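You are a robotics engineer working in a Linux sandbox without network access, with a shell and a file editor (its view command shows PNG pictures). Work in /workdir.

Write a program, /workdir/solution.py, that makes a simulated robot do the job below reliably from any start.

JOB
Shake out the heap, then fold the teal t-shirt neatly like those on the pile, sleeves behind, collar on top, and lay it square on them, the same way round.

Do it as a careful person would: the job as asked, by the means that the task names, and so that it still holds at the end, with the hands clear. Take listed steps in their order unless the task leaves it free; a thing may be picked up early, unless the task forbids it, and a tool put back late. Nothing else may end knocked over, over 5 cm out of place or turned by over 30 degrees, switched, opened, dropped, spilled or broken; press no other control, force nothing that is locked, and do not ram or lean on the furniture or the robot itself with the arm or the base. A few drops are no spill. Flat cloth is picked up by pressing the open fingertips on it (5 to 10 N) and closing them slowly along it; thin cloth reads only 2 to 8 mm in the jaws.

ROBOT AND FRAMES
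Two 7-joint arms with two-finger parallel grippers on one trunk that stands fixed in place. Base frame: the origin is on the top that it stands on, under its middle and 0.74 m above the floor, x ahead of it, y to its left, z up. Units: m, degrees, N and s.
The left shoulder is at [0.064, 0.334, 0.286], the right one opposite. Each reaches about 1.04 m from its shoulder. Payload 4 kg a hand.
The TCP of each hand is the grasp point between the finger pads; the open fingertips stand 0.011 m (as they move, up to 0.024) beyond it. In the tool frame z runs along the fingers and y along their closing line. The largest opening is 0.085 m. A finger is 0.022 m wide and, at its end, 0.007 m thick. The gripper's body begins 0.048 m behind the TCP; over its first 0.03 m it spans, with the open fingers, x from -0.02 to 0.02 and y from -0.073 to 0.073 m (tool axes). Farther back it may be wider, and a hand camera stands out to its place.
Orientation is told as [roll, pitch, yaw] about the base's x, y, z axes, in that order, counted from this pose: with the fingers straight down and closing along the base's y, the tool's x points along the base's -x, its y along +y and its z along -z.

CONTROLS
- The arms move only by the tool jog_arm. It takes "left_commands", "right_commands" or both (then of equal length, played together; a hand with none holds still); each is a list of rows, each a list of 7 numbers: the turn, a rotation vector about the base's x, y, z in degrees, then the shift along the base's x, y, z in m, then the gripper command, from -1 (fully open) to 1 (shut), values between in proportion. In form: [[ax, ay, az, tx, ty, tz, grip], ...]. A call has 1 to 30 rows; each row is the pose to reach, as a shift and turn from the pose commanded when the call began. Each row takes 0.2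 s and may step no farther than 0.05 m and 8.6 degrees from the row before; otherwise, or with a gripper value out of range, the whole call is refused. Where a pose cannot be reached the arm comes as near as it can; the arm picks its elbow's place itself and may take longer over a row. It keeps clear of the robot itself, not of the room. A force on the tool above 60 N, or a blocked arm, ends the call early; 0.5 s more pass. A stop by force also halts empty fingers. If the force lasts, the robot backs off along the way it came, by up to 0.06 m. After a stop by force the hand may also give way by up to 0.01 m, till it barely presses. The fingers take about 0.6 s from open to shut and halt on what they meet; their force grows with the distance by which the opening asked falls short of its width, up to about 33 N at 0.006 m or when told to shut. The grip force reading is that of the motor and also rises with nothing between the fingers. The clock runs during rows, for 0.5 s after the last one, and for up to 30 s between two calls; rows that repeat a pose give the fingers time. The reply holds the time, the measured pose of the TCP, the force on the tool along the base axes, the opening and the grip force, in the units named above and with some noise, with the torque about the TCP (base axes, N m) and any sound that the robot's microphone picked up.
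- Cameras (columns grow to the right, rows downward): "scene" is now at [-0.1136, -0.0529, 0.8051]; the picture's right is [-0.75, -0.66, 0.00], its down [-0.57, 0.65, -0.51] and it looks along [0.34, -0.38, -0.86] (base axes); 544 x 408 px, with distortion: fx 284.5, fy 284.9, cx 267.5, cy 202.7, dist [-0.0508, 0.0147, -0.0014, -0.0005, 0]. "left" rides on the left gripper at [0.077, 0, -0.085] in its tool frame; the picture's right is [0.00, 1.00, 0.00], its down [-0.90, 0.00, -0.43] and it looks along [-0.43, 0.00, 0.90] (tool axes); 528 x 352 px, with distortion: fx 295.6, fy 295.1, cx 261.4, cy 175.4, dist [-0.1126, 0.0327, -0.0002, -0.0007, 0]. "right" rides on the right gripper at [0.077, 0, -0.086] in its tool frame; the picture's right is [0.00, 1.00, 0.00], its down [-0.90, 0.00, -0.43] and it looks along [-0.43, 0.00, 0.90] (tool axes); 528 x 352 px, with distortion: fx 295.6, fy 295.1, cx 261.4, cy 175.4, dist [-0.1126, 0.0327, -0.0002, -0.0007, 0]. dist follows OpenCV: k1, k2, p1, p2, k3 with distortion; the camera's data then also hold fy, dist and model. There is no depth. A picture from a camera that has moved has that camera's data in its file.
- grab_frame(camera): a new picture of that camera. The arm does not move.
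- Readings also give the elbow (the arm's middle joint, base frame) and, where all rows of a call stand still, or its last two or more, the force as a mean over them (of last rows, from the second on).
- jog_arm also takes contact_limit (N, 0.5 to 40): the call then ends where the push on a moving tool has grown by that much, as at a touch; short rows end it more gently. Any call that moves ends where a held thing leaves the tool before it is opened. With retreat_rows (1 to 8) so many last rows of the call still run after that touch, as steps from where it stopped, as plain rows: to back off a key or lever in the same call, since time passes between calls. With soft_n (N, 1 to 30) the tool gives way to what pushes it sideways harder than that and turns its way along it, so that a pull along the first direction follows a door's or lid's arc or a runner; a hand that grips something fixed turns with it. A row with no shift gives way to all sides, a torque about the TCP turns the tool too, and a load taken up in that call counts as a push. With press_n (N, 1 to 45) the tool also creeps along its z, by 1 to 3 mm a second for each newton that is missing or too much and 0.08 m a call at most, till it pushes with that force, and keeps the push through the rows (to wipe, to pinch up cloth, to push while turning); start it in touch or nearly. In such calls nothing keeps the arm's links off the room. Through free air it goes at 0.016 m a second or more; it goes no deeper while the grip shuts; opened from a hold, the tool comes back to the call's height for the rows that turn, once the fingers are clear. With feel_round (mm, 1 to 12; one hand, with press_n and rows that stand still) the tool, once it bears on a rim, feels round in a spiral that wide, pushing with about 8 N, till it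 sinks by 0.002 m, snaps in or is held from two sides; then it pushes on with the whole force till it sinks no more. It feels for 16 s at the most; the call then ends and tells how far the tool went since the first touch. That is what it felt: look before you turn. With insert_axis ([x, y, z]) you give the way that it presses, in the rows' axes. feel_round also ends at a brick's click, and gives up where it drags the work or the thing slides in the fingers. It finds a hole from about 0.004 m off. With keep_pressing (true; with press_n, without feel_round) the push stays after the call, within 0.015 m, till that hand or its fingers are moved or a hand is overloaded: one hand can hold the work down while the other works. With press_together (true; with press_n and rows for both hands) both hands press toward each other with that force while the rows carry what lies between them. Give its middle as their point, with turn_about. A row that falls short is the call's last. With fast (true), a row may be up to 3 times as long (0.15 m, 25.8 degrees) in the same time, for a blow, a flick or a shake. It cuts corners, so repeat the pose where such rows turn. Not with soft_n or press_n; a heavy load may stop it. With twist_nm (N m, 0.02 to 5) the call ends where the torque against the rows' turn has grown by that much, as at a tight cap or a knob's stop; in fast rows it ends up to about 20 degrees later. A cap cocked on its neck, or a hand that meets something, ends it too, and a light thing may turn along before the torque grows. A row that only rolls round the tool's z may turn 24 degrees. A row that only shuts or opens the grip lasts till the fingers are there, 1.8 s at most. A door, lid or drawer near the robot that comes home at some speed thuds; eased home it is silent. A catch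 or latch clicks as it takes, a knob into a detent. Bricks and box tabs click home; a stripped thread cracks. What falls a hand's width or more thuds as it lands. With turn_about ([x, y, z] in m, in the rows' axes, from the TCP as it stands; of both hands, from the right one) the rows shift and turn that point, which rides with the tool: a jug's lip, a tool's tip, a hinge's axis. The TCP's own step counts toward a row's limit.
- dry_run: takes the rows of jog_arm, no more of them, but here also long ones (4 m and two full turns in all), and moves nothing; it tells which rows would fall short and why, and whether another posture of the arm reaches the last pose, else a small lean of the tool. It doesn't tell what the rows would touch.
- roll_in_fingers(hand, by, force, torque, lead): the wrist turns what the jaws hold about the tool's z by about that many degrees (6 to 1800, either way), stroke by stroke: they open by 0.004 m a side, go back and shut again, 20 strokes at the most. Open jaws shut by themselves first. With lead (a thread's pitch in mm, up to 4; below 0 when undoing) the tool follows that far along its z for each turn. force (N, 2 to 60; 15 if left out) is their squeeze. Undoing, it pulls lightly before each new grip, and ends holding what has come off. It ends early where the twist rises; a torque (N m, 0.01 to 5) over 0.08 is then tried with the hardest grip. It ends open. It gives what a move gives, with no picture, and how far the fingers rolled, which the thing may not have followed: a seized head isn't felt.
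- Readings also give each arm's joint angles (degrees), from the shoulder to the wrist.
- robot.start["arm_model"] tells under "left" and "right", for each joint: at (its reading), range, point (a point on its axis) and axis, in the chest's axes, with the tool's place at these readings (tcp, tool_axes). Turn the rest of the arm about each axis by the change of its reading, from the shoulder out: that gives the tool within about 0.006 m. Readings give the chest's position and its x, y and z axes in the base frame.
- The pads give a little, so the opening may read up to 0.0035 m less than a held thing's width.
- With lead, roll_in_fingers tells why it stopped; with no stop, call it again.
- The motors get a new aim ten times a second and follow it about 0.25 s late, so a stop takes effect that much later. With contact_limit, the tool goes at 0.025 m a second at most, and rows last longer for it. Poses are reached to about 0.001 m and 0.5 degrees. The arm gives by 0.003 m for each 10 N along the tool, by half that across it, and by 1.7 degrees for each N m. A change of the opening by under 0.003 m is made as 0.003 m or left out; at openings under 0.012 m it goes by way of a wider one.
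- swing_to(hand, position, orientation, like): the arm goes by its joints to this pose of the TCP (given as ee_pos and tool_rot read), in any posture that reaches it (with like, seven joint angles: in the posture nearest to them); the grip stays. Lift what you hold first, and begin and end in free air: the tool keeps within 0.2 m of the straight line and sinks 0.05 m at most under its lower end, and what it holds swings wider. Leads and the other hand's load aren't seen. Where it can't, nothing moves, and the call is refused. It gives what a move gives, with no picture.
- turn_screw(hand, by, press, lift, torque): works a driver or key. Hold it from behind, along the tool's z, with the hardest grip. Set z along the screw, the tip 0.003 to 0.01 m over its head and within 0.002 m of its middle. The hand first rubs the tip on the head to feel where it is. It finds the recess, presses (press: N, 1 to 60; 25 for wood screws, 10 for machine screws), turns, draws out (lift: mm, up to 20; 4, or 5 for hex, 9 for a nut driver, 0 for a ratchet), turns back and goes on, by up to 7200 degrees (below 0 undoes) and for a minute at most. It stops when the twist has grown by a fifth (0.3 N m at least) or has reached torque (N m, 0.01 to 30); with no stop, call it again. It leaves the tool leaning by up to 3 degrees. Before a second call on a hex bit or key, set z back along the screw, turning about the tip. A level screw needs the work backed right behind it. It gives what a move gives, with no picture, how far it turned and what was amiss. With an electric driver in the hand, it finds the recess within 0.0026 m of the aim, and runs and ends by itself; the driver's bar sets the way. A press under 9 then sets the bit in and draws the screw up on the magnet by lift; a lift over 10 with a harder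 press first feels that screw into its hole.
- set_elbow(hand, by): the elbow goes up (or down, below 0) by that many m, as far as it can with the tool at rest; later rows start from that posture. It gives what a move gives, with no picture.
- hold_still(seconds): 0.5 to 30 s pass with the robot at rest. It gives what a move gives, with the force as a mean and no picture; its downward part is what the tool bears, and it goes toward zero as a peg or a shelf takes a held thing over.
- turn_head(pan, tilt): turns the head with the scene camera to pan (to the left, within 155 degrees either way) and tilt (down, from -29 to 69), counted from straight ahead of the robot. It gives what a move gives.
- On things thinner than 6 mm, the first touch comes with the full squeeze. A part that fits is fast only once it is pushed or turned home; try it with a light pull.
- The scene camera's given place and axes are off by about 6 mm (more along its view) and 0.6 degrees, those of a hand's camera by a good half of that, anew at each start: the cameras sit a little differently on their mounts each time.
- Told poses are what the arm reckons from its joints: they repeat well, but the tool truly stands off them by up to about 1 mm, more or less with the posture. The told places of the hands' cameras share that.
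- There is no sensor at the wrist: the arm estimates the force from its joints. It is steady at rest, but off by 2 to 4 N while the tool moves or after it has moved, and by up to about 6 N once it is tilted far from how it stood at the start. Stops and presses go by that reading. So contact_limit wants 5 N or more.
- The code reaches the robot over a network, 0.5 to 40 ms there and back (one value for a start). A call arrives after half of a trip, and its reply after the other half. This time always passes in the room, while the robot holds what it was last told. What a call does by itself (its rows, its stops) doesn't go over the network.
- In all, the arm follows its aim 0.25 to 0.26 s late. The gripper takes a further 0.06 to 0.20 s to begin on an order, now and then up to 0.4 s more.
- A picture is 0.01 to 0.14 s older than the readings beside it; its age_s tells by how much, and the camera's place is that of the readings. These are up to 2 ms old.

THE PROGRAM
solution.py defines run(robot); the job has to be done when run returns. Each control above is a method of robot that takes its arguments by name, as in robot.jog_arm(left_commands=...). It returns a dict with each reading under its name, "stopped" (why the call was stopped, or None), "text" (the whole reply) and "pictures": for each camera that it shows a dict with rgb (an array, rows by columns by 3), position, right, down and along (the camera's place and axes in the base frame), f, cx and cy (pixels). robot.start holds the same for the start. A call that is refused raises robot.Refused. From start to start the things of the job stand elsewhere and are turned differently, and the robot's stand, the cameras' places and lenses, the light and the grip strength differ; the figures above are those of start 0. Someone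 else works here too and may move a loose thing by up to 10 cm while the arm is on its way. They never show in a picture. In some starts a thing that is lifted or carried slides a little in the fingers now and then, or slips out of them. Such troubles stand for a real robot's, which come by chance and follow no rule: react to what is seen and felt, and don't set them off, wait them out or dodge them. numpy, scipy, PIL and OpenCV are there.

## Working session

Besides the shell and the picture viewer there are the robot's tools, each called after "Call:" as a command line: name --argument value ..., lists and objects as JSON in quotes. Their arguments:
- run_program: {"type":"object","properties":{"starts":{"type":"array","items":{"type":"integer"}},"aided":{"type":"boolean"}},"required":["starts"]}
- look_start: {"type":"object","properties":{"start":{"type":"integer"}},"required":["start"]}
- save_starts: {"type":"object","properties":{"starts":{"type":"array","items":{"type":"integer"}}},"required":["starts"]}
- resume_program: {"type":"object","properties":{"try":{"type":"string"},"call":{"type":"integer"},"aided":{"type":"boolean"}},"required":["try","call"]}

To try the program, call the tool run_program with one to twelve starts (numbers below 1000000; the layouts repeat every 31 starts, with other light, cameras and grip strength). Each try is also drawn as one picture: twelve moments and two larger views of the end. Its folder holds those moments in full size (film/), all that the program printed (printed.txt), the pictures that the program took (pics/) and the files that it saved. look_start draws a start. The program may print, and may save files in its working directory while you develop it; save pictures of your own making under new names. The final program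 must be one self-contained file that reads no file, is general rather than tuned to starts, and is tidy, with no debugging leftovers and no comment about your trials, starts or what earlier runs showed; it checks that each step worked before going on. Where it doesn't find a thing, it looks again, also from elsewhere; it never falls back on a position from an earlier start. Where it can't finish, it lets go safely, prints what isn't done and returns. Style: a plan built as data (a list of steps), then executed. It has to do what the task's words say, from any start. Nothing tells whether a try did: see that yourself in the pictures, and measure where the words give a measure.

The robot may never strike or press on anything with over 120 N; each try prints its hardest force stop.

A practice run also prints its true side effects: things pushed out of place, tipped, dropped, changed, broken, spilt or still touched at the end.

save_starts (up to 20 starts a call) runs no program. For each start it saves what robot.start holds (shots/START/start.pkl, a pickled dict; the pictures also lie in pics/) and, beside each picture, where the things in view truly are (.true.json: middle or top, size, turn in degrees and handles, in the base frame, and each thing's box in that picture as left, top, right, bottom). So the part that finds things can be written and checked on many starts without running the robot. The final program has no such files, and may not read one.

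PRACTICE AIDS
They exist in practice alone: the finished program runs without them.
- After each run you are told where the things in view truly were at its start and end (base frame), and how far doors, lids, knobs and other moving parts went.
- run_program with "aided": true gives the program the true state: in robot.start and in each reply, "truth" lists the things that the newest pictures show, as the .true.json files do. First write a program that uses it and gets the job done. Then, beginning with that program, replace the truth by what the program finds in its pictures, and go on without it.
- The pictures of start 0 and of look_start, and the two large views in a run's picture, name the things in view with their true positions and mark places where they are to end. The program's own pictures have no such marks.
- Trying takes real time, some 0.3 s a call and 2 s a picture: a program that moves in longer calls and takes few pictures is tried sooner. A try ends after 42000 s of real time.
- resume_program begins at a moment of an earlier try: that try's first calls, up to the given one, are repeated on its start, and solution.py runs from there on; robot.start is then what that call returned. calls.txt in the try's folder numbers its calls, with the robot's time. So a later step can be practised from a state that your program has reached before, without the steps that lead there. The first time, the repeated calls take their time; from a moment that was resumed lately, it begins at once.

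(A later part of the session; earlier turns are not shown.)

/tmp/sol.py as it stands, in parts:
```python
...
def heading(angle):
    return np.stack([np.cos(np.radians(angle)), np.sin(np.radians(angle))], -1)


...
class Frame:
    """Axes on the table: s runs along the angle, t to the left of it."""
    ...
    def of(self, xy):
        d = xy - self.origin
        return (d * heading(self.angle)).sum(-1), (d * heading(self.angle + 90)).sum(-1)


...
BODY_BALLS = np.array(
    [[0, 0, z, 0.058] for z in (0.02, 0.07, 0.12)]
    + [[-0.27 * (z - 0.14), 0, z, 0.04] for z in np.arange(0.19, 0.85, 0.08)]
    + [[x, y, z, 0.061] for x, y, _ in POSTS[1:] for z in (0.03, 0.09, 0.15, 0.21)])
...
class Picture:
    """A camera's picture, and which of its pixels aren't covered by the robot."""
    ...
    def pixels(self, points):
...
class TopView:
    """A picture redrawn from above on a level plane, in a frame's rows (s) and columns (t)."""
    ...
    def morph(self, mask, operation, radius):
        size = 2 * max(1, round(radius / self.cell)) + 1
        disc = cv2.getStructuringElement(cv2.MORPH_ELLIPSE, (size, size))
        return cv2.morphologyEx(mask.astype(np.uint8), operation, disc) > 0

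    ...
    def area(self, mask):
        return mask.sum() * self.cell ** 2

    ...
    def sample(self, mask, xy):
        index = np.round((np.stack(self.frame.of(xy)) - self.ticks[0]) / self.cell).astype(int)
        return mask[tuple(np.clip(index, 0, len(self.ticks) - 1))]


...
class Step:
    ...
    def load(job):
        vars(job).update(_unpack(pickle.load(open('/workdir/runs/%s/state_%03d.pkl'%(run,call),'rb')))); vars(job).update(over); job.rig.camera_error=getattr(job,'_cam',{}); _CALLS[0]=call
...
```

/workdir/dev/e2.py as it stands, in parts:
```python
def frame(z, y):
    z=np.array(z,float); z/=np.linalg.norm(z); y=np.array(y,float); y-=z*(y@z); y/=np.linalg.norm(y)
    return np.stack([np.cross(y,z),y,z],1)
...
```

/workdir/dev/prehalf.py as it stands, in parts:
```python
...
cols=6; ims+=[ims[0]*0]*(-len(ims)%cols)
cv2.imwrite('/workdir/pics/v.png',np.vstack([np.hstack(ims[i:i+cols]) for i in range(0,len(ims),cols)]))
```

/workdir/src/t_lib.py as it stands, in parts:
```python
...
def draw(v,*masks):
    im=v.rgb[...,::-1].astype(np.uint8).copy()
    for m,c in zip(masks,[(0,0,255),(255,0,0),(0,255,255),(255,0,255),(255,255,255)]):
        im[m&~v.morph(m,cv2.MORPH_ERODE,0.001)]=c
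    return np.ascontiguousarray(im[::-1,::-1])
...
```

```bash
cd /workdir/src; cat d_vision.py; cat z_dev.py; cat v21.py v17.py
```

```text
# ---------------------------------------------------------------- seeing

CLOTH_HEIGHT = 0.008        # of a lying edge, as seen from above
NECKLINE = np.array([(0, 0.009), (0.025, 0.007), (0.047, 0), (0.058, 0.009), (0.085, 0.021)])   # out, down
SHIRT_SHAPE = np.array([(-0.21, 0.055), (-0.19, 0.095), (-0.15, 0.17), (-0.1, 0.215), (-0.04, 0.2),
                        (-0.02, 0.16), (0.22, 0.16)])       # from its middle to the hem, and out


def behind_fingers(x, y):
    """Which rays of a hand camera may end on its open fingers."""
    return ((y > 0.10 + 0.6 * np.maximum(np.abs(x) - 0.49, 0))
            & (np.abs(x) > 0.28 + 0.45 * np.maximum(y - 0.28, 0)))


class Picture:
    """A camera's picture, and which of its pixels aren't covered by the robot."""

    def __init__(self, data, balls, radii, on_hand, error=(0.0, 0.0)):
        self.data, self.axes = data, np.array([data['right'], data['down'], data['along']]).T
        self.position = data['position'] - self.axes[:, :2] @ error
        self.rgb = np.ascontiguousarray(data['rgb']).astype(np.float32)
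        height, width = self.rgb.shape[:2]
        self.clear = np.zeros((height, width), np.float32)
        self.clear[2:-2, 2:-2] = 1
        depths = (balls - self.position) @ self.axes[:, 2]
        for pixel, depth, radius in zip(self.pixels(balls), depths, radii):
            if depth > 0.15 and pixel[0] > -9999:
                size = data['f'] * radius / depth
                cv2.circle(self.clear, (int(pixel[0]), int(pixel[1])), int(1.15 * size), 0, -1)
        if on_hand:
            rows, columns = np.indices((height, width))
            self.clear[behind_fingers((columns - data['cx']) / data['f'],
                                      (rows - data['cy']) / data['f'])] = 0

    def pixels(self, points):
        data, local = self.data, (points - self.position) @ self.axes
        x, y = np.moveaxis(local[..., :2] / np.maximum(local[..., 2:], 1e-3), -1, 0)
        k1, k2, p1, p2, k3 = data.get('dist', np.zeros(5))
        r = x * x + y * y
        grown = 1 + r * (k1 + r * (k2 + r * k3))
        u = data['f'] * (x * grown + 2 * p1 * x * y + p2 * (r + 2 * x * x)) + data['cx']
        v = data.get('fy', data['f']) * (y * grown + p1 * (r + 2 * y * y) + 2 * p2 * x * y) + data['cy']
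        return np.where((r < 2.2)[..., None], np.stack([u, v], -1), -9999).astype(np.float32)


class TopView:
    """A picture redrawn from above on a level plane, in a frame's rows (s) and columns (t)."""

    def __init__(self, picture, frame, height=CLOTH_HEIGHT, half=0.42, cell=0.002):
        self.picture, self.frame, self.height, self.cell = picture, frame, height, cell
        self.ticks = np.arange(-half, half, cell)
        self.xy = frame.at(self.ticks[:, None], self.ticks[None, :])
        pixels = picture.pixels(lifted(self.xy, height))
        self.rgb = cv2.remap(picture.rgb, pixels, None, cv2.INTER_LINEAR)
        self.clear = cv2.remap(picture.clear, pixels, None, cv2.INTER_NEAREST) > 0
        self.inside = cv2.remap(np.ones_like(picture.clear), pixels, None, cv2.INTER_LINEAR) > 0.99
        red, green, blue = np.moveaxis(np.log(cv2.GaussianBlur(self.rgb, (0, 0), 0.8) + 6), -1, 0)
        self.green_over_red, self.green_over_blue = green - red, green - blue

    def morph(self, mask, operation, radius):
        size = 2 * max(1, round(radius / self.cell)) + 1
        disc = cv2.getStructuringElement(cv2.MORPH_ELLIPSE, (size, size))
        return cv2.morphologyEx(mask.astype(np.uint8), operation, disc) > 0

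    @cached_property
    def teal(self):
        """Cells of the shirts' colour, cut halfway between that and what lies around it."""
        cool = (self.green_over_red > 0.3) & (np.abs(self.green_over_blue) < 0.4) & self.inside
        core = self.morph(cool, cv2.MORPH_ERODE, 0.012)
        if not core.any():
            return core
        depth, hue = np.median(self.green_over_red[core]), np.median(self.green_over_blue[core])
        near = np.abs(self.green_over_blue - hue) < 0.3
        teal = (self.green_over_red > max(0.4 * depth, 0.2)) & near & self.inside
        return self.morph(teal, cv2.MORPH_OPEN, 0.004)

    @cached_property
    def cloth(self):
        """Teal cells, the print's blue, purple, red and green ones, and all that they enclose."""
        over_red, over_blue = self.green_over_red, self.green_over_blue
        vivid = ((over_blue < -0.3) | (over_red < -0.45) & (over_blue < 0.2)
                 | (over_red > 0.6) & (over_blue > 0.25))
        vivid = self.morph(vivid & self.clear, cv2.MORPH_OPEN, 0.004)
        vivid &= self.morph(self.teal, cv2.MORPH_DILATE, 0.025)
        closed, bridged = (self.morph(self.teal | vivid, cv2.MORPH_CLOSE, gap) for gap in (0.004, 0.01))
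        return ndimage.binary_fill_holes(closed | bridged & self.morph(vivid, cv2.MORPH_DILATE, 0.016))

    @cached_property
    def printed(self):
        return self.morph(self.cloth & ~self.teal & self.clear, cv2.MORPH_OPEN, 0.008)

    @cached_property
    def lower_print(self):
        """The print's blue, purple and red dots, which nothing on the table looks like."""
        return self.morph(self.printed & (self.green_over_blue < 0.2), cv2.MORPH_OPEN, 0.006)

    def pieces(self, mask, least=0.002):
        """The connected parts of a mask that have some area, largest first."""
        labels, _ = ndimage.label(mask)
        areas = np.bincount(labels.ravel())[1:] * self.cell ** 2
        return [labels == i + 1 for i in np.argsort(-areas) if areas[i] > least]

    def garments(self):
        """The cloth, parted into the things that it makes up even if they touch; largest first."""
        cores, count = ndimage.label(self.morph(self.cloth, cv2.MORPH_ERODE, 0.04))
        joined_up, _ = ndimage.label(self.cloth)
        nearest = cores[tuple(ndimage.distance_transform_edt(
            cores == 0, return_distances=False, return_indices=True))]
        parts = [(nearest == i) & np.isin(joined_up, joined_up[cores == i])
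                 for i in range(1, count + 1)]
        return sorted(parts, key=lambda part: -part.sum())

    def area(self, mask):
        return mask.sum() * self.cell ** 2

    def places_at(self, height):
        """Where the rays through the cells meet another level."""
        eye = self.picture.position
        return eye[:2] + (self.xy - eye[:2]) * (eye[2] - height) / (eye[2] - self.height)

    def covered_by(self, box, margin):
        """The cells that a box stands on or hides."""
        return np.any([box.outside(self.places_at(z)) < margin
                       for z in (self.height, box.top / 2, box.top)], 0)

    def detail(self):
        """The fine changes of brightness and colour."""
        layers = np.dstack([np.log(self.rgb.mean(-1) + 6), self.green_over_red, self.green_over_blue])
        fine, coarse = (cv2.GaussianBlur(layers, (0, 0), blur / self.cell) for blur in (0.003, 0.008))
        return np.clip(fine - coarse, -0.15, 0.15) * self.morph(self.clear, cv2.MORPH_ERODE, 0.015)[..., None]

    def shift_from(self, other, most=0.035):
        """By how much things lie elsewhere than in another view, and how alike the two are then."""
        cells = round(most / self.cell)
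        fits = cv2.matchTemplate(self.detail(), other.detail()[cells:-cells, cells:-cells], cv2.TM_CCORR_NORMED)
        shift = self.cell * (np.array(np.unravel_index(fits.argmax(), fits.shape)) - cells)
        return self.frame.at(*shift) - self.frame.origin, fits.max()

    def locate(self, earlier, about):
        """Where an earlier view's frame would have to lie for its print to fall on this one's."""
        cells = earlier.morph(earlier.printed, cv2.MORPH_DILATE, 0.008)[::2, ::2]
        s, t = earlier.frame.of(earlier.xy[::2, ::2][cells])
        now = np.dstack([self.green_over_red, self.green_over_blue])
        then = np.dstack([earlier.green_over_red, earlier.green_over_blue])[::2, ::2][cells]
        now, then = now - np.median(now[self.teal], 0), then - np.median(
            np.dstack([earlier.green_over_red, earlier.green_over_blue])[earlier.teal], 0)
        best, ticks = about, np.arange(-6, 7)
        for shift, turn in ((0.012, 6.0), (0.002, 1.0)):
            origins = best.at(shift * ticks[:, None], shift * ticks[None, :]).reshape(-1, 1, 2)
            angles = best.angle + turn * ticks
            misfit = np.array([
                np.minimum(norm(self.sample(now, Frame(origins, angle).at(s, t)) - then), 0.8).mean(-1)
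                for angle in angles])
            i, j = np.unravel_index(misfit.argmin(), misfit.shape)
            best = Frame(origins[j, 0], angles[i])
        return best, misfit.min()

    def outline(self, mask):
        """The edge of a mask's largest part, anticlockwise, about a cell from point to point."""
        contours, _ = cv2.findContours(mask.astype(np.uint8), cv2.RETR_EXTERNAL, cv2.CHAIN_APPROX_NONE)
        columns, rows = max(contours, key=cv2.contourArea)[:, 0].T
        points = ndimage.gaussian_filter1d(self.xy[rows, columns], 1.2, axis=0, mode='wrap')
        x, y = points.T
        return points if (x * np.roll(y, -1) - y * np.roll(x, -1)).sum() > 0 else points[::-1]

    def sample(self, mask, xy):
        index = np.round((np.stack(self.frame.of(xy)) - self.ticks[0]) / self.cell).astype(int)
        return mask[tuple(np.clip(index, 0, len(self.ticks) - 1))]


@dataclass
class Corner:
    point: np.ndarray
    inward: np.ndarray


def corners(outline, reach=11):
    """The outward corners of an outline."""
    before, after = (unit(np.roll(outline, shift, 0) - outline) for shift in (reach, -reach))
    angle = (bearing(before) - bearing(after)) % 360
    sharp = (angle == ndimage.minimum_filter1d(angle, 2 * reach, mode='wrap')) & (angle < 150)
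    return [Corner(outline[i], unit(before[i] + after[i])) for i in np.flatnonzero(sharp)]


def fit_box(outline, angle, swing=10):
    """The rectangle round an outline, turned from the given angle till the sides run along it."""
    def crookedness(way):
        s, t = Frame(np.zeros(2), way).of(outline)
        total = 0.0
        for along, across in ((s, t), (t, s)):
            middle = np.abs(across - (across.max() + across.min()) / 2) < 0.38 * np.ptp(across)
            high = along > (along.max() + along.min()) / 2
            total += sum(((side - side.mean()) ** 2).sum()
                         for side in (along[middle & ~high], along[middle & high]) if len(side))
        return total
    frame = Frame(np.zeros(2), min(angle + np.arange(-swing, swing + 0.1, 0.5), key=crookedness))
    low, high = np.percentile(frame.of(outline), (0.5, 99.5), axis=1)
    return Box(frame.at(*(low + high) / 2), frame.angle, *(high - low))


def find_neck(outline, flat):
    """The middle of a flat shirt's collar: where its upper edge best follows a neckline."""
    s, t = flat.of(outline)
    ticks, across, middles = (np.arange(-most, most + 1e-3, 0.002) for most in (0.16, 0.08, 0.07))
    edge = np.where(np.abs(t - ticks[:, None]) < 0.002, s, s.min() + 0.1).min(-1)
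    necklines = [np.interp(np.abs(across) / wider, *NECKLINE.T) + slant * across
                 for wider in (0.85, 1.0, 1.15) for slant in np.linspace(-0.16, 0.16, 17)]
    misfit = np.interp(middles[:, None] + across, ticks, edge) - np.array(necklines)[:, None]
    misfit = np.minimum(np.abs(misfit - np.median(misfit, -1, keepdims=True)), 0.008)
    return flat.at(s.min(), middles[misfit.mean(-1).min(0).argmin()])


def hem_way(view, shirt, assumed=0.0, trust=0.0):
    """The way from collar to hem at which a shirt's shape covers most of some cells."""
    points = view.xy[::4, ::4][shirt[::4, ::4]]
    shifts = np.array(list(itertools.product(np.arange(-3, 4) * 0.015, repeat=2)))

    def covered(turn):
        s, t = Frame(points.mean(0) + shifts[:, None], assumed + turn).of(points)
        return (np.abs(t) < np.interp(s, *SHIRT_SHAPE.T, 0, 0)).mean(-1).max() + trust * (abs(turn) < 20)
    return assumed + max(np.arange(-180, 180, 15), key=covered)


def table_edges(picture, angle):
    """The rectangle at this angle whose edges best part the wooden top from the floor."""
    view = TopView(picture, Frame(np.zeros(2), angle), 0.0, half=1.1, cell=0.005)
    red_less, blue_less = view.green_over_red, view.green_over_blue
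    yellow = blue_less + 1.5 * red_less
    teal = view.morph((red_less > 0.45) & view.inside, cv2.MORPH_OPEN, 0.01)
    ring = (view.morph(teal, cv2.MORPH_DILATE, 0.05) & ~view.morph(teal, cv2.MORPH_DILATE, 0.015)
            & view.inside)
    wood = np.percentile(blue_less[ring], 80)
    wooden = (blue_less > wood - 0.22) & (red_less < 0.12) & view.inside
    beyond = view.inside & (red_less < 0.15)
    steps = {}
    for axis, sign in itertools.product((0, 1), (-1, 1)):
        def moved(image, cells):
            return np.roll(image, sign * cells, axis)
        step = (moved(yellow, 2) + moved(yellow, 3) - moved(yellow, -2) - moved(yellow, -3)) / 2
        step = np.clip(step, -0.12, 0.12) * (
            moved(wooden, 2) & moved(wooden, 3) & moved(beyond, -2) & moved(beyond, -3)
            & (moved(blue_less, -2) > wood / 3))
        steps[axis, sign] = step.T if axis else step
    cells, middle = np.argwhere(teal), len(view.ticks) // 2
    cells = cells[np.abs(cells - np.median(cells, 0)).max(1) < 72]
    inner_low = np.minimum(np.percentile(cells, 3, axis=0), middle - 12).astype(int)
    inner_high = np.maximum(np.percentile(cells, 97, axis=0) - 4, middle + 12).astype(int)
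    low, high, support = np.maximum(inner_low - 32, 0), inner_high + 16, np.zeros((2, 2))
    for axis in (0, 1) * 3:
        down, up = (steps[axis, sign][:, low[1 - axis]:high[1 - axis]].sum(1) for sign in (-1, 1))
        low[axis] = 5 + np.argmax(down[5:inner_low[axis]])
        high[axis] = inner_high[axis] + np.argmax(up[inner_high[axis]:-5])
        support[:, axis] = down[low[axis]], up[high[axis]]
    ends = view.ticks[np.array([low, high])]
    unseen = support.argmin()           # the far end is out of sight, and other things may stand there
    ends.flat[unseen] = -0.15 if unseen < 2 else 0.15
    return (support.sum() - support.min(),
            Box(view.frame.at(*ends.mean(0)), angle, *(ends[1] - ends[0])))


def find_table(picture):
    def best(angles):
        return max((table_edges(picture, angle) for angle in angles), key=lambda pair: pair[0])[1]
    return best(best(np.arange(-44, 46, 2.0)).angle + np.arange(-1.5, 1.6, 0.5))


def farthest(values, places, place):
    """The most of an outline's positive values at a place across it; NaN where it has a gap."""
    near = (np.abs(places - place) < 0.004) & (values > 0.03)
    return values[near].max() if near.any() else np.nan

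# ================================================================ DEV
import time, traceback
_LOG=open('log.txt','w',buffering=1); _T0=time.time(); _JOB=[None]; _N=[0]; _STEP=['']; _CALLS=[0]; _RESUME=[None]
def _r(x):
    if isinstance(x,np.ndarray): return np.round(x,3).tolist()
    if isinstance(x,(float,np.floating)): return round(float(x),3)
    return x
def log(*a):
    t=_JOB[0].rig.state['time_s'] if _JOB[0] else 0
    print('%6.1f %5.0f'%(t,time.time()-_T0),*[_r(x) for x in a],file=_LOG)
def _hands(rig):
    return ' '.join('%s w%.4f g%.0f z%.3f F%s'%(h[0],rig.state[h+'_width'],rig.state[h+'_gripper_force'],rig.state[h+'_ee_pos'][2],rig.state[h+'_contact_force']) for h in HANDS)
_call=Rig.call
def _call2(self,name,**a):
    try: out=_call(self,name,**a)
    except Trouble as e: log('   REFUSED',name,a.get('hand'),_r(np.array(a.get('position',0))),str(e)[:260]); raise
    _CALLS[0]+=1
    if out.get('stopped'): log('   STOP',name,out['stopped'][:120])
    for l in out.get('text','').split('\n'):
        if name!='set_elbow' and 'out of reach' in l or 'sound' in l or 'heard' in l or 'short' in l: log('   NOTE',l[:200])
    if name=='set_elbow' or name=='swing_to' and self.elbow_drift(a['hand'])>0.03: log('  ',name,a['hand'],self.elbow_drift(a['hand']),self.state[a['hand']+'_joint angles'])
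    if name=='jog_arm':
        for h in HANDS:
            e=norm(Arm(h,self.pose(h)).elbow-self.state[h+'_elbow'])
            if e>0.13 and h+'_commands' in a: log('   elbow off',h,e,'twist',round(float(Arm(h,self.pose(h)).twist)),self.state[h+'_joint angles'])
    if name=='grab_frame' and self.state.get(a['camera']+'_ee_pos',[0,0,1])[2]>0.22:
        for t in out.get('truth') or []:
            if t['name']=='teal t-shirt': log('   truth own',t['own_corners'],'neck',t['neck'],'top',t['top_z'],'open',t['lies_open'],*(['corners',t['corners']] if _STEP[0] in ('size','top','check','return') else []))
    return out
Rig.call=_call2
def _after(cls,name,f):
    g=getattr(cls,name)
    def w(self,*a,**k):
        out=g(self,*a,**k); f(self,out,*a,**k); return out
    setattr(cls,name,w)
_after(Rig,'work_fingers',lambda s,o,h,g,*a,**k:len(g)>1 and log('   regrip',_hands(s)))
_after(Rig,'pinch',lambda s,o,*a,**k:log('   pinched',_hands(s)))
_after(Job,'stretch',lambda s,o,*a:log('   taut',o[4],_hands(s.rig)))
_after(Job,'measure_pile',lambda s,o,*a:log('   pile',s.pile.origin,s.pile.angle,s.pile.length,s.pile.width,s.pile.top))
_fb=fit_box
def fit_box(*a):
    f=_fb(*a); log('   box',f.origin,f.angle,f.length,f.width,'sticks',f.outside(a[0]).max()); return f
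_after(Job,'front_is_up',lambda s,o,*a:log('   front up',o))
def _fin(job,o,hold):
    _N[0]+=1; pickle.dump((dict(job.rig.state['pictures']['scene']),hold,[job.rig.pose(h) for h in HANDS]),open('h%02d.pkl'%_N[0],'wb')); log('   front near',o,hold)
_after(Job,'front_is_near',_fin)
_after(Job,'route_on',lambda s,o,*a:o.cost>3 and log('   on',o.cost))
_after(Rig,'feel_height',lambda s,o,*a:log('   felt',o))
_app=Rig.approach
def _app2(self,route):
    log('   route %.1f'%route.cost,*['%s at %s yaw %.0f lean %.0f/%.0f'%(h[0],_r(p[1,:2]),p[1,3],norm(p[1,4:]),norm(p[:,4:]).max()) for h,p in route.poses.items()])
    if _JOB[0] is not None and getattr(_JOB[0],'_view',None) is not None:
        v,name=_JOB[0]._view; im=cv2.imread(name)
        if im is not None:
            for h,p in route.poses.items():
                def px(xy): return tuple(int(round((v.ticks[-1]-c)/v.cell)) for c in v.frame.of(xy)[::-1])
                d=0.022*heading(p[1,3]+90); cv2.line(im,px(p[1,:2]-d),px(p[1,:2]+d),(0,0,255) if h=='left' else (255,0,255),1)
                cv2.circle(im,px(p[1,:2]),2,(0,0,255),-1)
            cv2.imwrite(name,im)
    return _app(self,route)
Rig.approach=_app2
def _saved(job,out,*a,**k):
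    v=out[0]; _N[0]+=1; name='v%02d_%s.png'%(_N[0],_STEP[0].replace(' ',''))
    im=v.rgb[...,::-1].astype(np.uint8).copy(); im[~v.clear]//=2
    if job.pile is not None: im[(np.abs(job.pile.outside(v.xy))<0.001)&(np.indices(im.shape[:2]).sum(0)%6<2)]=(0,255,255)
    cv2.imwrite(name,im[::-1,::-1]); job._view=(v,name); log('   look',name,out[1],'eye',v.picture.position)
_after(Job,'look',_saved)
def _widths(job,*a,**k):
    s,t=job.flat.of(job.outline)
    log('   outline s',s.min(),s.max(),' '.join('%.2f:%.0f/%.0f'%(st,-1000*job.out(-1,st),1000*job.out(1,st)) for st in (0.03,0.06,0.12,0.18,0.24,0.3,0.36,0.4)))
_after(Job,'fold_side',_widths); _after(Job,'measure_flat',_widths); _after(Job,'align_strip',_widths); _after(Job,'calibrate',lambda j,o:log('   cameras',{h:_r(e) for h,e in j.rig.camera_error.items()})); _after(TopView,'shift_from',lambda v,o,*a:log('   shifted',*o)); _after(Job,'trim',_widths)
_after(Job,'shift_under',lambda s,o,*a:log('   shift',a[0],o))
import pickle,dataclasses
def _pack(x):
    if dataclasses.is_dataclass(x): return ('DC',type(x).__name__,{k:_pack(v) for k,v in vars(x).items()})
    if isinstance(x,TopView): return ('TV',dict(x.picture.data,position=x.picture.position),x.picture.clear>0,_pack(x.frame),x.height,-x.ticks[0],x.cell)
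    if isinstance(x,dict): return {k:_pack(v) for k,v in x.items()}
    if isinstance(x,list): return [_pack(v) for v in x]
    return x
def _unpack(x):
    if isinstance(x,tuple) and x and isinstance(x[0],str) and x[0]=='DC':
        c=globals()[x[1]]; names={f.name for f in dataclasses.fields(c)}; return c(**{k:_unpack(v) for k,v in x[2].items() if k in names})
    if isinstance(x,tuple) and x and isinstance(x[0],str) and x[0]=='TV':
        p=Picture(x[1],BODY_BALLS[:1,:3],[0],False); p.clear=x[2].astype(np.float32); return TopView(p,_unpack(x[3]),x[4],x[5],x[6])
    if isinstance(x,dict): return {k:_unpack(v) for k,v in x.items()}
    if isinstance(x,list): return [_unpack(v) for v in x]
    return x
def _dump(job,name):
    pickle.dump(_pack({k:v for k,v in dict(vars(job),_cam=job.rig.camera_error).items() if k not in ('rig','_view')}),open(name,'wb'))
def resume(run,call,step,**over):
    def load(job):
        vars(job).update(_unpack(pickle.load(open('/workdir/runs/%s/state_%03d.pkl'%(run,call),'rb')))); vars(job).update(over); job.rig.camera_error=getattr(job,'_cam',{}); _CALLS[0]=call
    _RESUME[0]=(load,step)
def _trace(rig,tag):
    out=rig.robot.grab_frame(camera='scene'); _CALLS[0]+=1; _N[0]+=1
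    cv2.imwrite('s%02d_%s.png'%(_N[0],tag),np.array(out['pictures']['scene']['rgb'])[...,::-1])
    t=[t for t in out.get('truth') or [] if t['name']=='teal t-shirt']
    log('   trace',tag,*[(h[0],_r(rig.pose(h)[:3]),_r(rig.pose(h)[3:].round())) for h in HANDS],*[(k,t[0][k]) for k in ('centre','neck','corners') if t])
class _Over(Exception): pass
_CAP=[1e9]; _END=[None,False]
for _s in PLAN:
    def _mk(st):
        def act(job,*a):
            _JOB[0]=job
            if _RESUME[0]:
                if _RESUME[0][1]!=st.name: return None
                _RESUME[0][0](job); _RESUME[0]=None
            if job.rig.state['time_s']>_CAP[0] and st.name not in ('check','return','clear'): raise _Over()
            if _END[0]==st.name and _END[1]: raise _Over()
            if st.name=='check': _END[1]=True
            _STEP[0]=st.name; log('STEP',st.name,'after call',_CALLS[0]); _dump(job,'state_%03d.pkl'%_CALLS[0])
            try: return getattr(job,name)(*a)
            except Trouble as e: log('TROUBLE',e,'->',e.then,_hands(job.rig)); raise
            except _Over: raise
            except Exception: log(traceback.format_exc()); raise
        name=st.action.__name__; return act
    _s.action=_mk(_s); _s.needed=(lambda need,name:lambda job:_RESUME[0][1]==name if _RESUME[0] else need(job))(_s.needed,_s.name)
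_IDS=@IDS@
def which(robot):
    t=[t for t in robot.start.get('truth') or [] if 'folded' in t['name']]
    if not t: return -1
    return min(_IDS,key=lambda s:np.abs(np.array(_IDS[s])-t[0]['centre'][:2]).sum())
_run=run
def run(robot):
    if 'variant' in globals(): variant(which(robot))
    try: _run(robot)
    except _Over: log('TIME CAP')
    log('END')
def _aim(job,*a,**k):
    log('   lays',{k:(_r(v.frame.origin),_r(v.frame.angle),v.forward,_r(v.run),_r(v.cost)) for k,v in dict(job.flat_lays,near=job.shaken_lays[True],far=job.shaken_lays[False]).items() if v},'place',job.place.origin)
_after(Job,'find',_aim)
def _close(job,*a,**k):
    rig,pile=job.rig,job.pile
    if not hasattr(rig.robot,'dry_run'): return
    opts=[(float(Arm(h,p).strain(pile))+abs(w)/60+abs(l-30)/10,h,p) for h in HANDS for w in (0,30,-30,60,-60) for l in (30,15,0)
          for p in [np.r_[pile.at(0.09)+(0.05+l/300)*heading(pile.angle+w),0.15+(30-l)/500,pile.angle+w,l*heading(pile.angle+w)]]]
    c,h,p=min(opts,key=lambda o:o[0])
    if rig.travel({h:p,other_hand(h):rig.rests(other_hand(h))[2]}):
        cv2.imwrite('close%02d.png'%_N[0],rig.picture(h).rgb[...,::-1].astype(np.uint8))
        q=p.copy(); q[2]+=0.1; rig.swing(h,q)
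_cs=Job.check_stack; _FORCE=[0,'unstack']
def _cs2(job):
    try: _cs(job)
    finally:
        with suppress(Trouble):
            v,p=job.view,job.pile; top,mis=v.locate(job.pile_view,p)
            log('   RESULT',tuple(round(float(x),3) for x in (p.outside(v.outline(job.folded_in(v,p.origin))).max(),*p.of(top.origin),wrap(top.angle-p.angle),mis)))
        if _CLOSE[0]: _close(job)
    if _FORCE[0]: _FORCE[0]-=1; raise Trouble('forced',_FORCE[1])
Job.check_stack=_cs2; _CLOSE=[True]
_fn=Job.front_is_near
def _fn2(job,hold):
    seen=_fn(job,hold); t=[t for t in job.rig.state.get('truth') or [] if t['name']=='teal t-shirt' and 'own_corners' in t]
    if not t: return seen
    d=norm(np.array(t[0]['own_corners'])-job.rig.pose('left')[:3]); log('   truly near',bool(d[3]<d[2]),d)
    return bool(d[3]<d[2])
Job.front_is_near=_fn2
_CAP[0]=600; _END[0]='unfold'
_CAP[0]=1000
```

```bash
cd /workdir/src; cat t_lib.py; grep -H -E "front near|truly near" ../runs/037_*/log.txt | cut -c9-170; ls ../runs/037_*/h*.pkl
```

```text
import sys,time,pickle,glob,json; sys.path.insert(0,'/workdir/dev')
from common import truth,loadpic,load
exec(''.join(open('/workdir/src/'+f).read() for f in ('a_head.py','b_arm.py','c_robot.py','d_vision.py','e_routes.py','f_steps.py','g_plan.py')))
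def pic(path):
    return Picture(loadpic(path),BODY_BALLS[:,:3],BODY_BALLS[:,3],'scene' not in path)
def true_pile(s):
    p=[t for t in truth(s%31) if 'folded' in t['name'] and t['centre'][2]>0.02][0]
    return Box(np.array(p['centre'][:2]),p['yaw']+90,0.229,0.189,0.042)
def draw(v,*masks):
    im=v.rgb[...,::-1].astype(np.uint8).copy()
    for m,c in zip(masks,[(0,0,255),(255,0,0),(0,255,255),(255,0,255),(255,255,255)]):
        im[m&~v.morph(m,cv2.MORPH_ERODE,0.001)]=c
    return np.ascontiguousarray(im[::-1,::-1])
from mont import mont
037_start651/log.txt: 162.1   883    front near False [0.399, -0.088, 0.35, 57.448, 0.405]
037_start651/log.txt: 162.1   883    truly near False [0.46, 0.299, 0.02, 0.393]
037_start652/log.txt: 167.1   696    front near True [0.421, -0.048, 0.352, 41.559, 0.425]
037_start652/log.txt: 167.1   696    truly near True [0.29, 0.438, 0.42, 0.024]
037_start654/log.txt: 179.8   937    front near False [0.342, 0.008, 0.353, 53.483, 0.422]
037_start654/log.txt: 179.8   937    truly near True [0.29, 0.436, 0.404, 0.021]
037_start656/log.txt: 148.1   747    front near True [0.502, 0.148, 0.349, -30.44, 0.435]
037_start656/log.txt: 148.1   747    truly near True [0.295, 0.446, 0.431, 0.018]
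037_start656/log.txt: 244.6  1903    front near False [0.503, 0.149, 0.433, -30.168, 0.425]
037_start656/log.txt: 244.6  1903    truly near True [0.316, 0.488, 0.398, 0.016]
037_start659/log.txt: 165.1  1104    front near False [0.392, 0.017, 0.353, 57.853, 0.424]
037_start659/log.txt: 165.1  1104    truly near True [0.292, 0.442, 0.408, 0.017]
037_start664/log.txt: 161.9  1106    front near True [0.366, 0.068, 0.352, 60.847, 0.426]
037_start664/log.txt: 161.9  1106    truly near True [0.293, 0.444, 0.408, 0.018]
037_start665/log.txt: 173.9   822    front near True [0.424, 0.089, 0.35, -41.184, 0.436]
037_start665/log.txt: 173.9   822    truly near True [0.295, 0.447, 0.427, 0.017]
037_start665/log.txt: 501.3  3299    front near False [0.424, 0.089, 0.433, -41.43, 0.406]
037_start665/log.txt: 501.3  3299    truly near True [0.062, 0.209, 0.407, 0.271]
037_start665/log.txt: 605.3  3656    front near False [0.424, 0.089, 0.431, -41.543, 0.503]
037_start665/log.txt: 605.3  3656    truly near True [0.309, 0.492, 0.508, 0.025]
037_start667/log.txt: 158.8   730    front near True [0.365, -0.001, 0.352, 46.412, 0.409]
037_start667/log.txt: 158.8   730    truly near True [0.282, 0.431, 0.399, 0.029]
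037_start668/log.txt: 147.6   747    front near True [0.444, 0.129, 0.351, -23.771, 0.341]
037_start668/log.txt: 147.6   747    truly near True [0.261, 0.405, 0.37, 0.049]
037_start669/log.txt: 173.8  1167    front near False [0.39, -0.033, 0.353, 42.502, 0.411]
037_start669/log.txt: 173.8  1167    truly near True [0.286, 0.43, 0.408, 0.029]
037_start677/log.txt: 182.9   901    front near True [0.39, -0.046, 0.355, 52.568, 0.457]
037_start677/log.txt: 182.9   901    truly near True [0.299, 0.451, 0.451, 0.028]
037_start679/log.txt: 166.1  1101    front near False [0.358, -0.052, 0.355, -61.657, 0.417]
037_start679/log.txt: 166.1  1101    truly near False [0.468, 0.295, 0.031, 0.411]
../runs/037_start651/h05.pkl
../runs/037_start652/h05.pkl
../runs/037_start654/h05.pkl
../runs/037_start656/h05.pkl
../runs/037_start656/h10.pkl
../runs/037_start659/h05.pkl
../runs/037_start664/h05.pkl
../runs/037_start665/h05.pkl
../runs/037_start665/h14.pkl
../runs/037_start665/h19.pkl
../runs/037_start667/h05.pkl
../runs/037_start668/h05.pkl
../runs/037_start669/h05.pkl
../runs/037_start677/h05.pkl
../runs/037_start679/h05.pkl
```

```bash
cd /workdir/src; cat > ../dev/fn.py <<'E'
from t_lib import *
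ims=[]
for f in sorted(glob.glob('../runs/037_*/h*.pkl')):
    d,hold,poses=pickle.load(open(f,'rb'))
    p=Picture(d,BODY_BALLS[:,:3],BODY_BALLS[:,3],False)
    c=p.pixels(np.r_[hold[:2],hold[2]-0.12]).astype(int)
    im=cv2.copyMakeBorder(np.ascontiguousarray(d['rgb'][...,::-1]),200,200,200,200,0)
    im=im[c[1]+200-100:c[1]+200+100,c[0]+200-100:c[0]+200+100]
    im=cv2.resize(im,None,fx=1.6,fy=1.6,interpolation=cv2.INTER_CUBIC)
    s,t=Frame(hold[:2],hold[3]).of(p.position[:2])
    cv2.putText(im,'%s s%.2f t%.2f'%(f[17:24],s,t),(3,14),0,0.5,(0,0,255),1); ims.append(im)
while len(ims)%5: ims.append(ims[0]*0)
cv2.imwrite('/workdir/pics/v.png',np.vstack([np.hstack(ims[i:i+5]) for i in range(0,len(ims),5)]))
E
PYTHONPATH=.:../dev:$PYTHONPATH python3 ../dev/fn.py
```

```text
(no output)
```

View /workdir/pics/v.png

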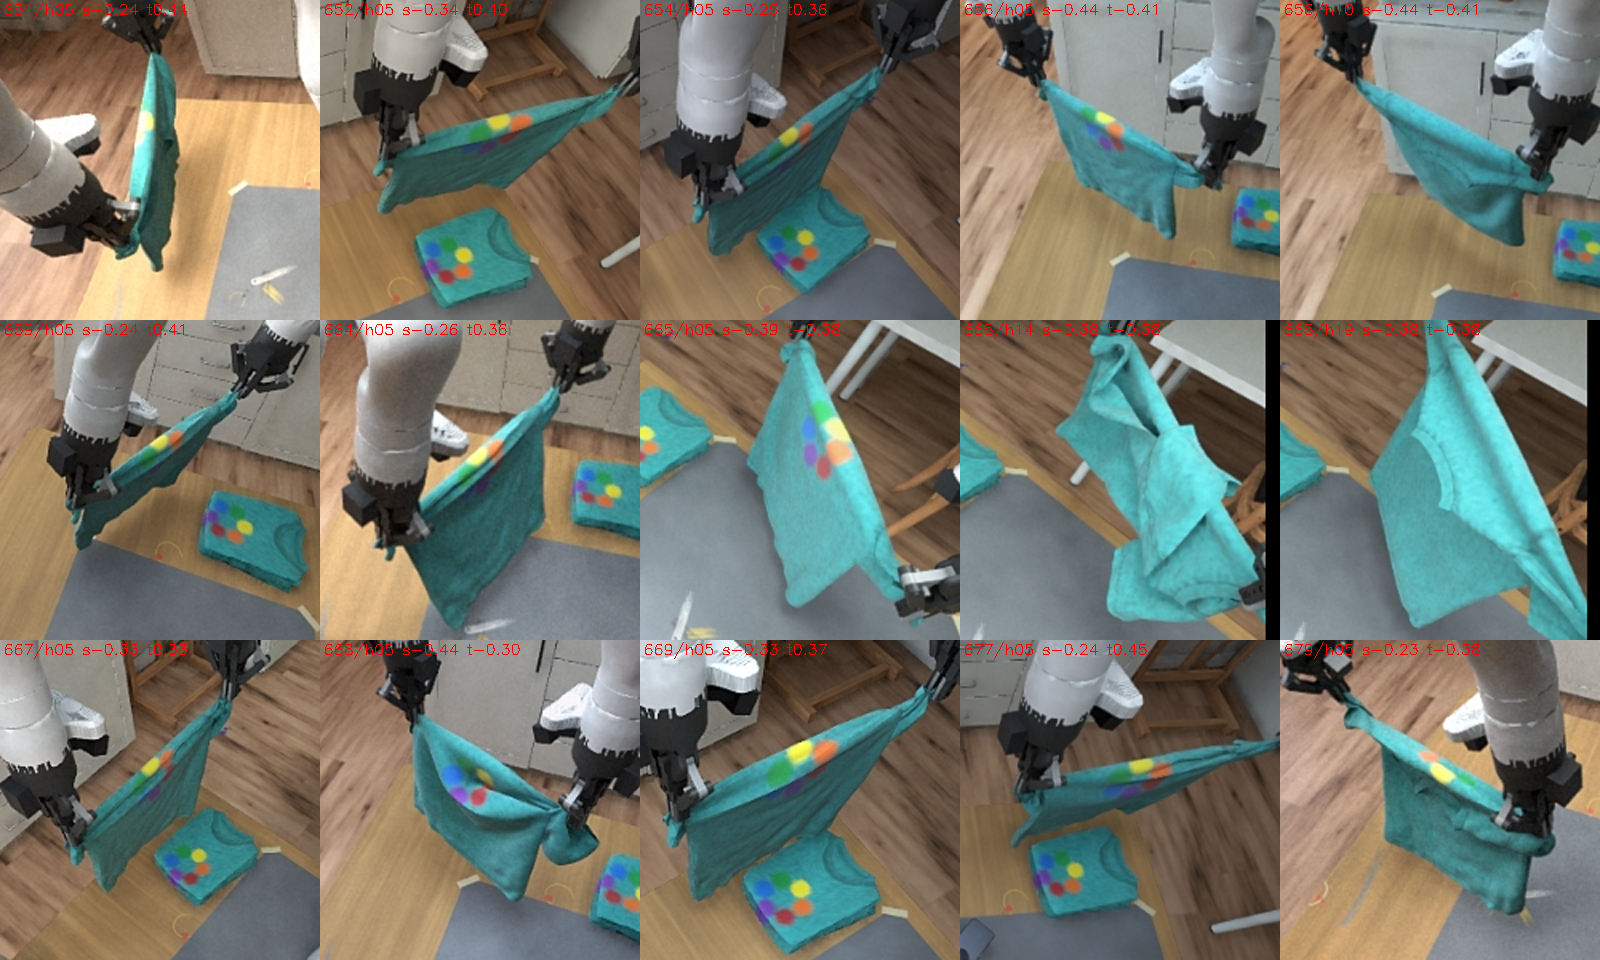

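```bash
cd /workdir/src; cat > ../dev/fn.py <<'E'
from t_lib import *
ims=[]
def sense(v):
    warm=(v.green_over_red<0.2)&(v.green_over_blue>0.25)
    green=v.morph((v.green_over_red>0.35)&(v.green_over_blue>0.25),cv2.MORPH_OPEN,0.002)
    sides=[v.area(v.sample(warm,v.xy[green]+side*0.025*heading(v.frame.angle+90))) for side in (1,-1)]
    return green,warm,sides
for f in sorted(glob.glob('../runs/037_*/h*.pkl')):
    d,hold,poses=pickle.load(open(f,'rb'))
    p=Picture(d,BODY_BALLS[:,:3],BODY_BALLS[:,3],False)
    v=TopView(p,Frame(hold[:2],hold[3]),hold[2]-0.035,half=0.09)
    g,w,sides=sense(v); print(f[17:24],np.round(np.array([v.area(g),*sides])*1e6))
    im=cv2.resize(draw(v,g),None,fx=3,fy=3,interpolation=cv2.INTER_NEAREST)
    cv2.putText(im,f[17:24],(3,14),0,0.5,(0,0,255),1); ims.append(im)
while len(ims)%5: ims.append(ims[0]*0)
cv2.imwrite('/workdir/pics/v.png',np.vstack([np.hstack(ims[i:i+5]) for i in range(0,len(ims),5)]))
E
PYTHONPATH=.:../dev:$PYTHONPATH python3 ../dev/fn.py
```

```text
651/h05 [0. 0. 0.]
652/h05 [1064.    0.  368.]
654/h05 [472.   0. 256.]
656/h05 [716.   0. 244.]
656/h10 [0. 0. 0.]
659/h05 [816.   0. 288.]
664/h05 [676.   0. 276.]
665/h05 [904.   0. 260.]
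665/h14 [0. 0. 0.]
665/h19 [0. 0. 0.]
667/h05 [528.   0. 284.]
668/h05 [392.   0. 212.]
669/h05 [1000.    0.  288.]
677/h05 [656.   0. 224.]
679/h05 [220.  24.   0.]
```

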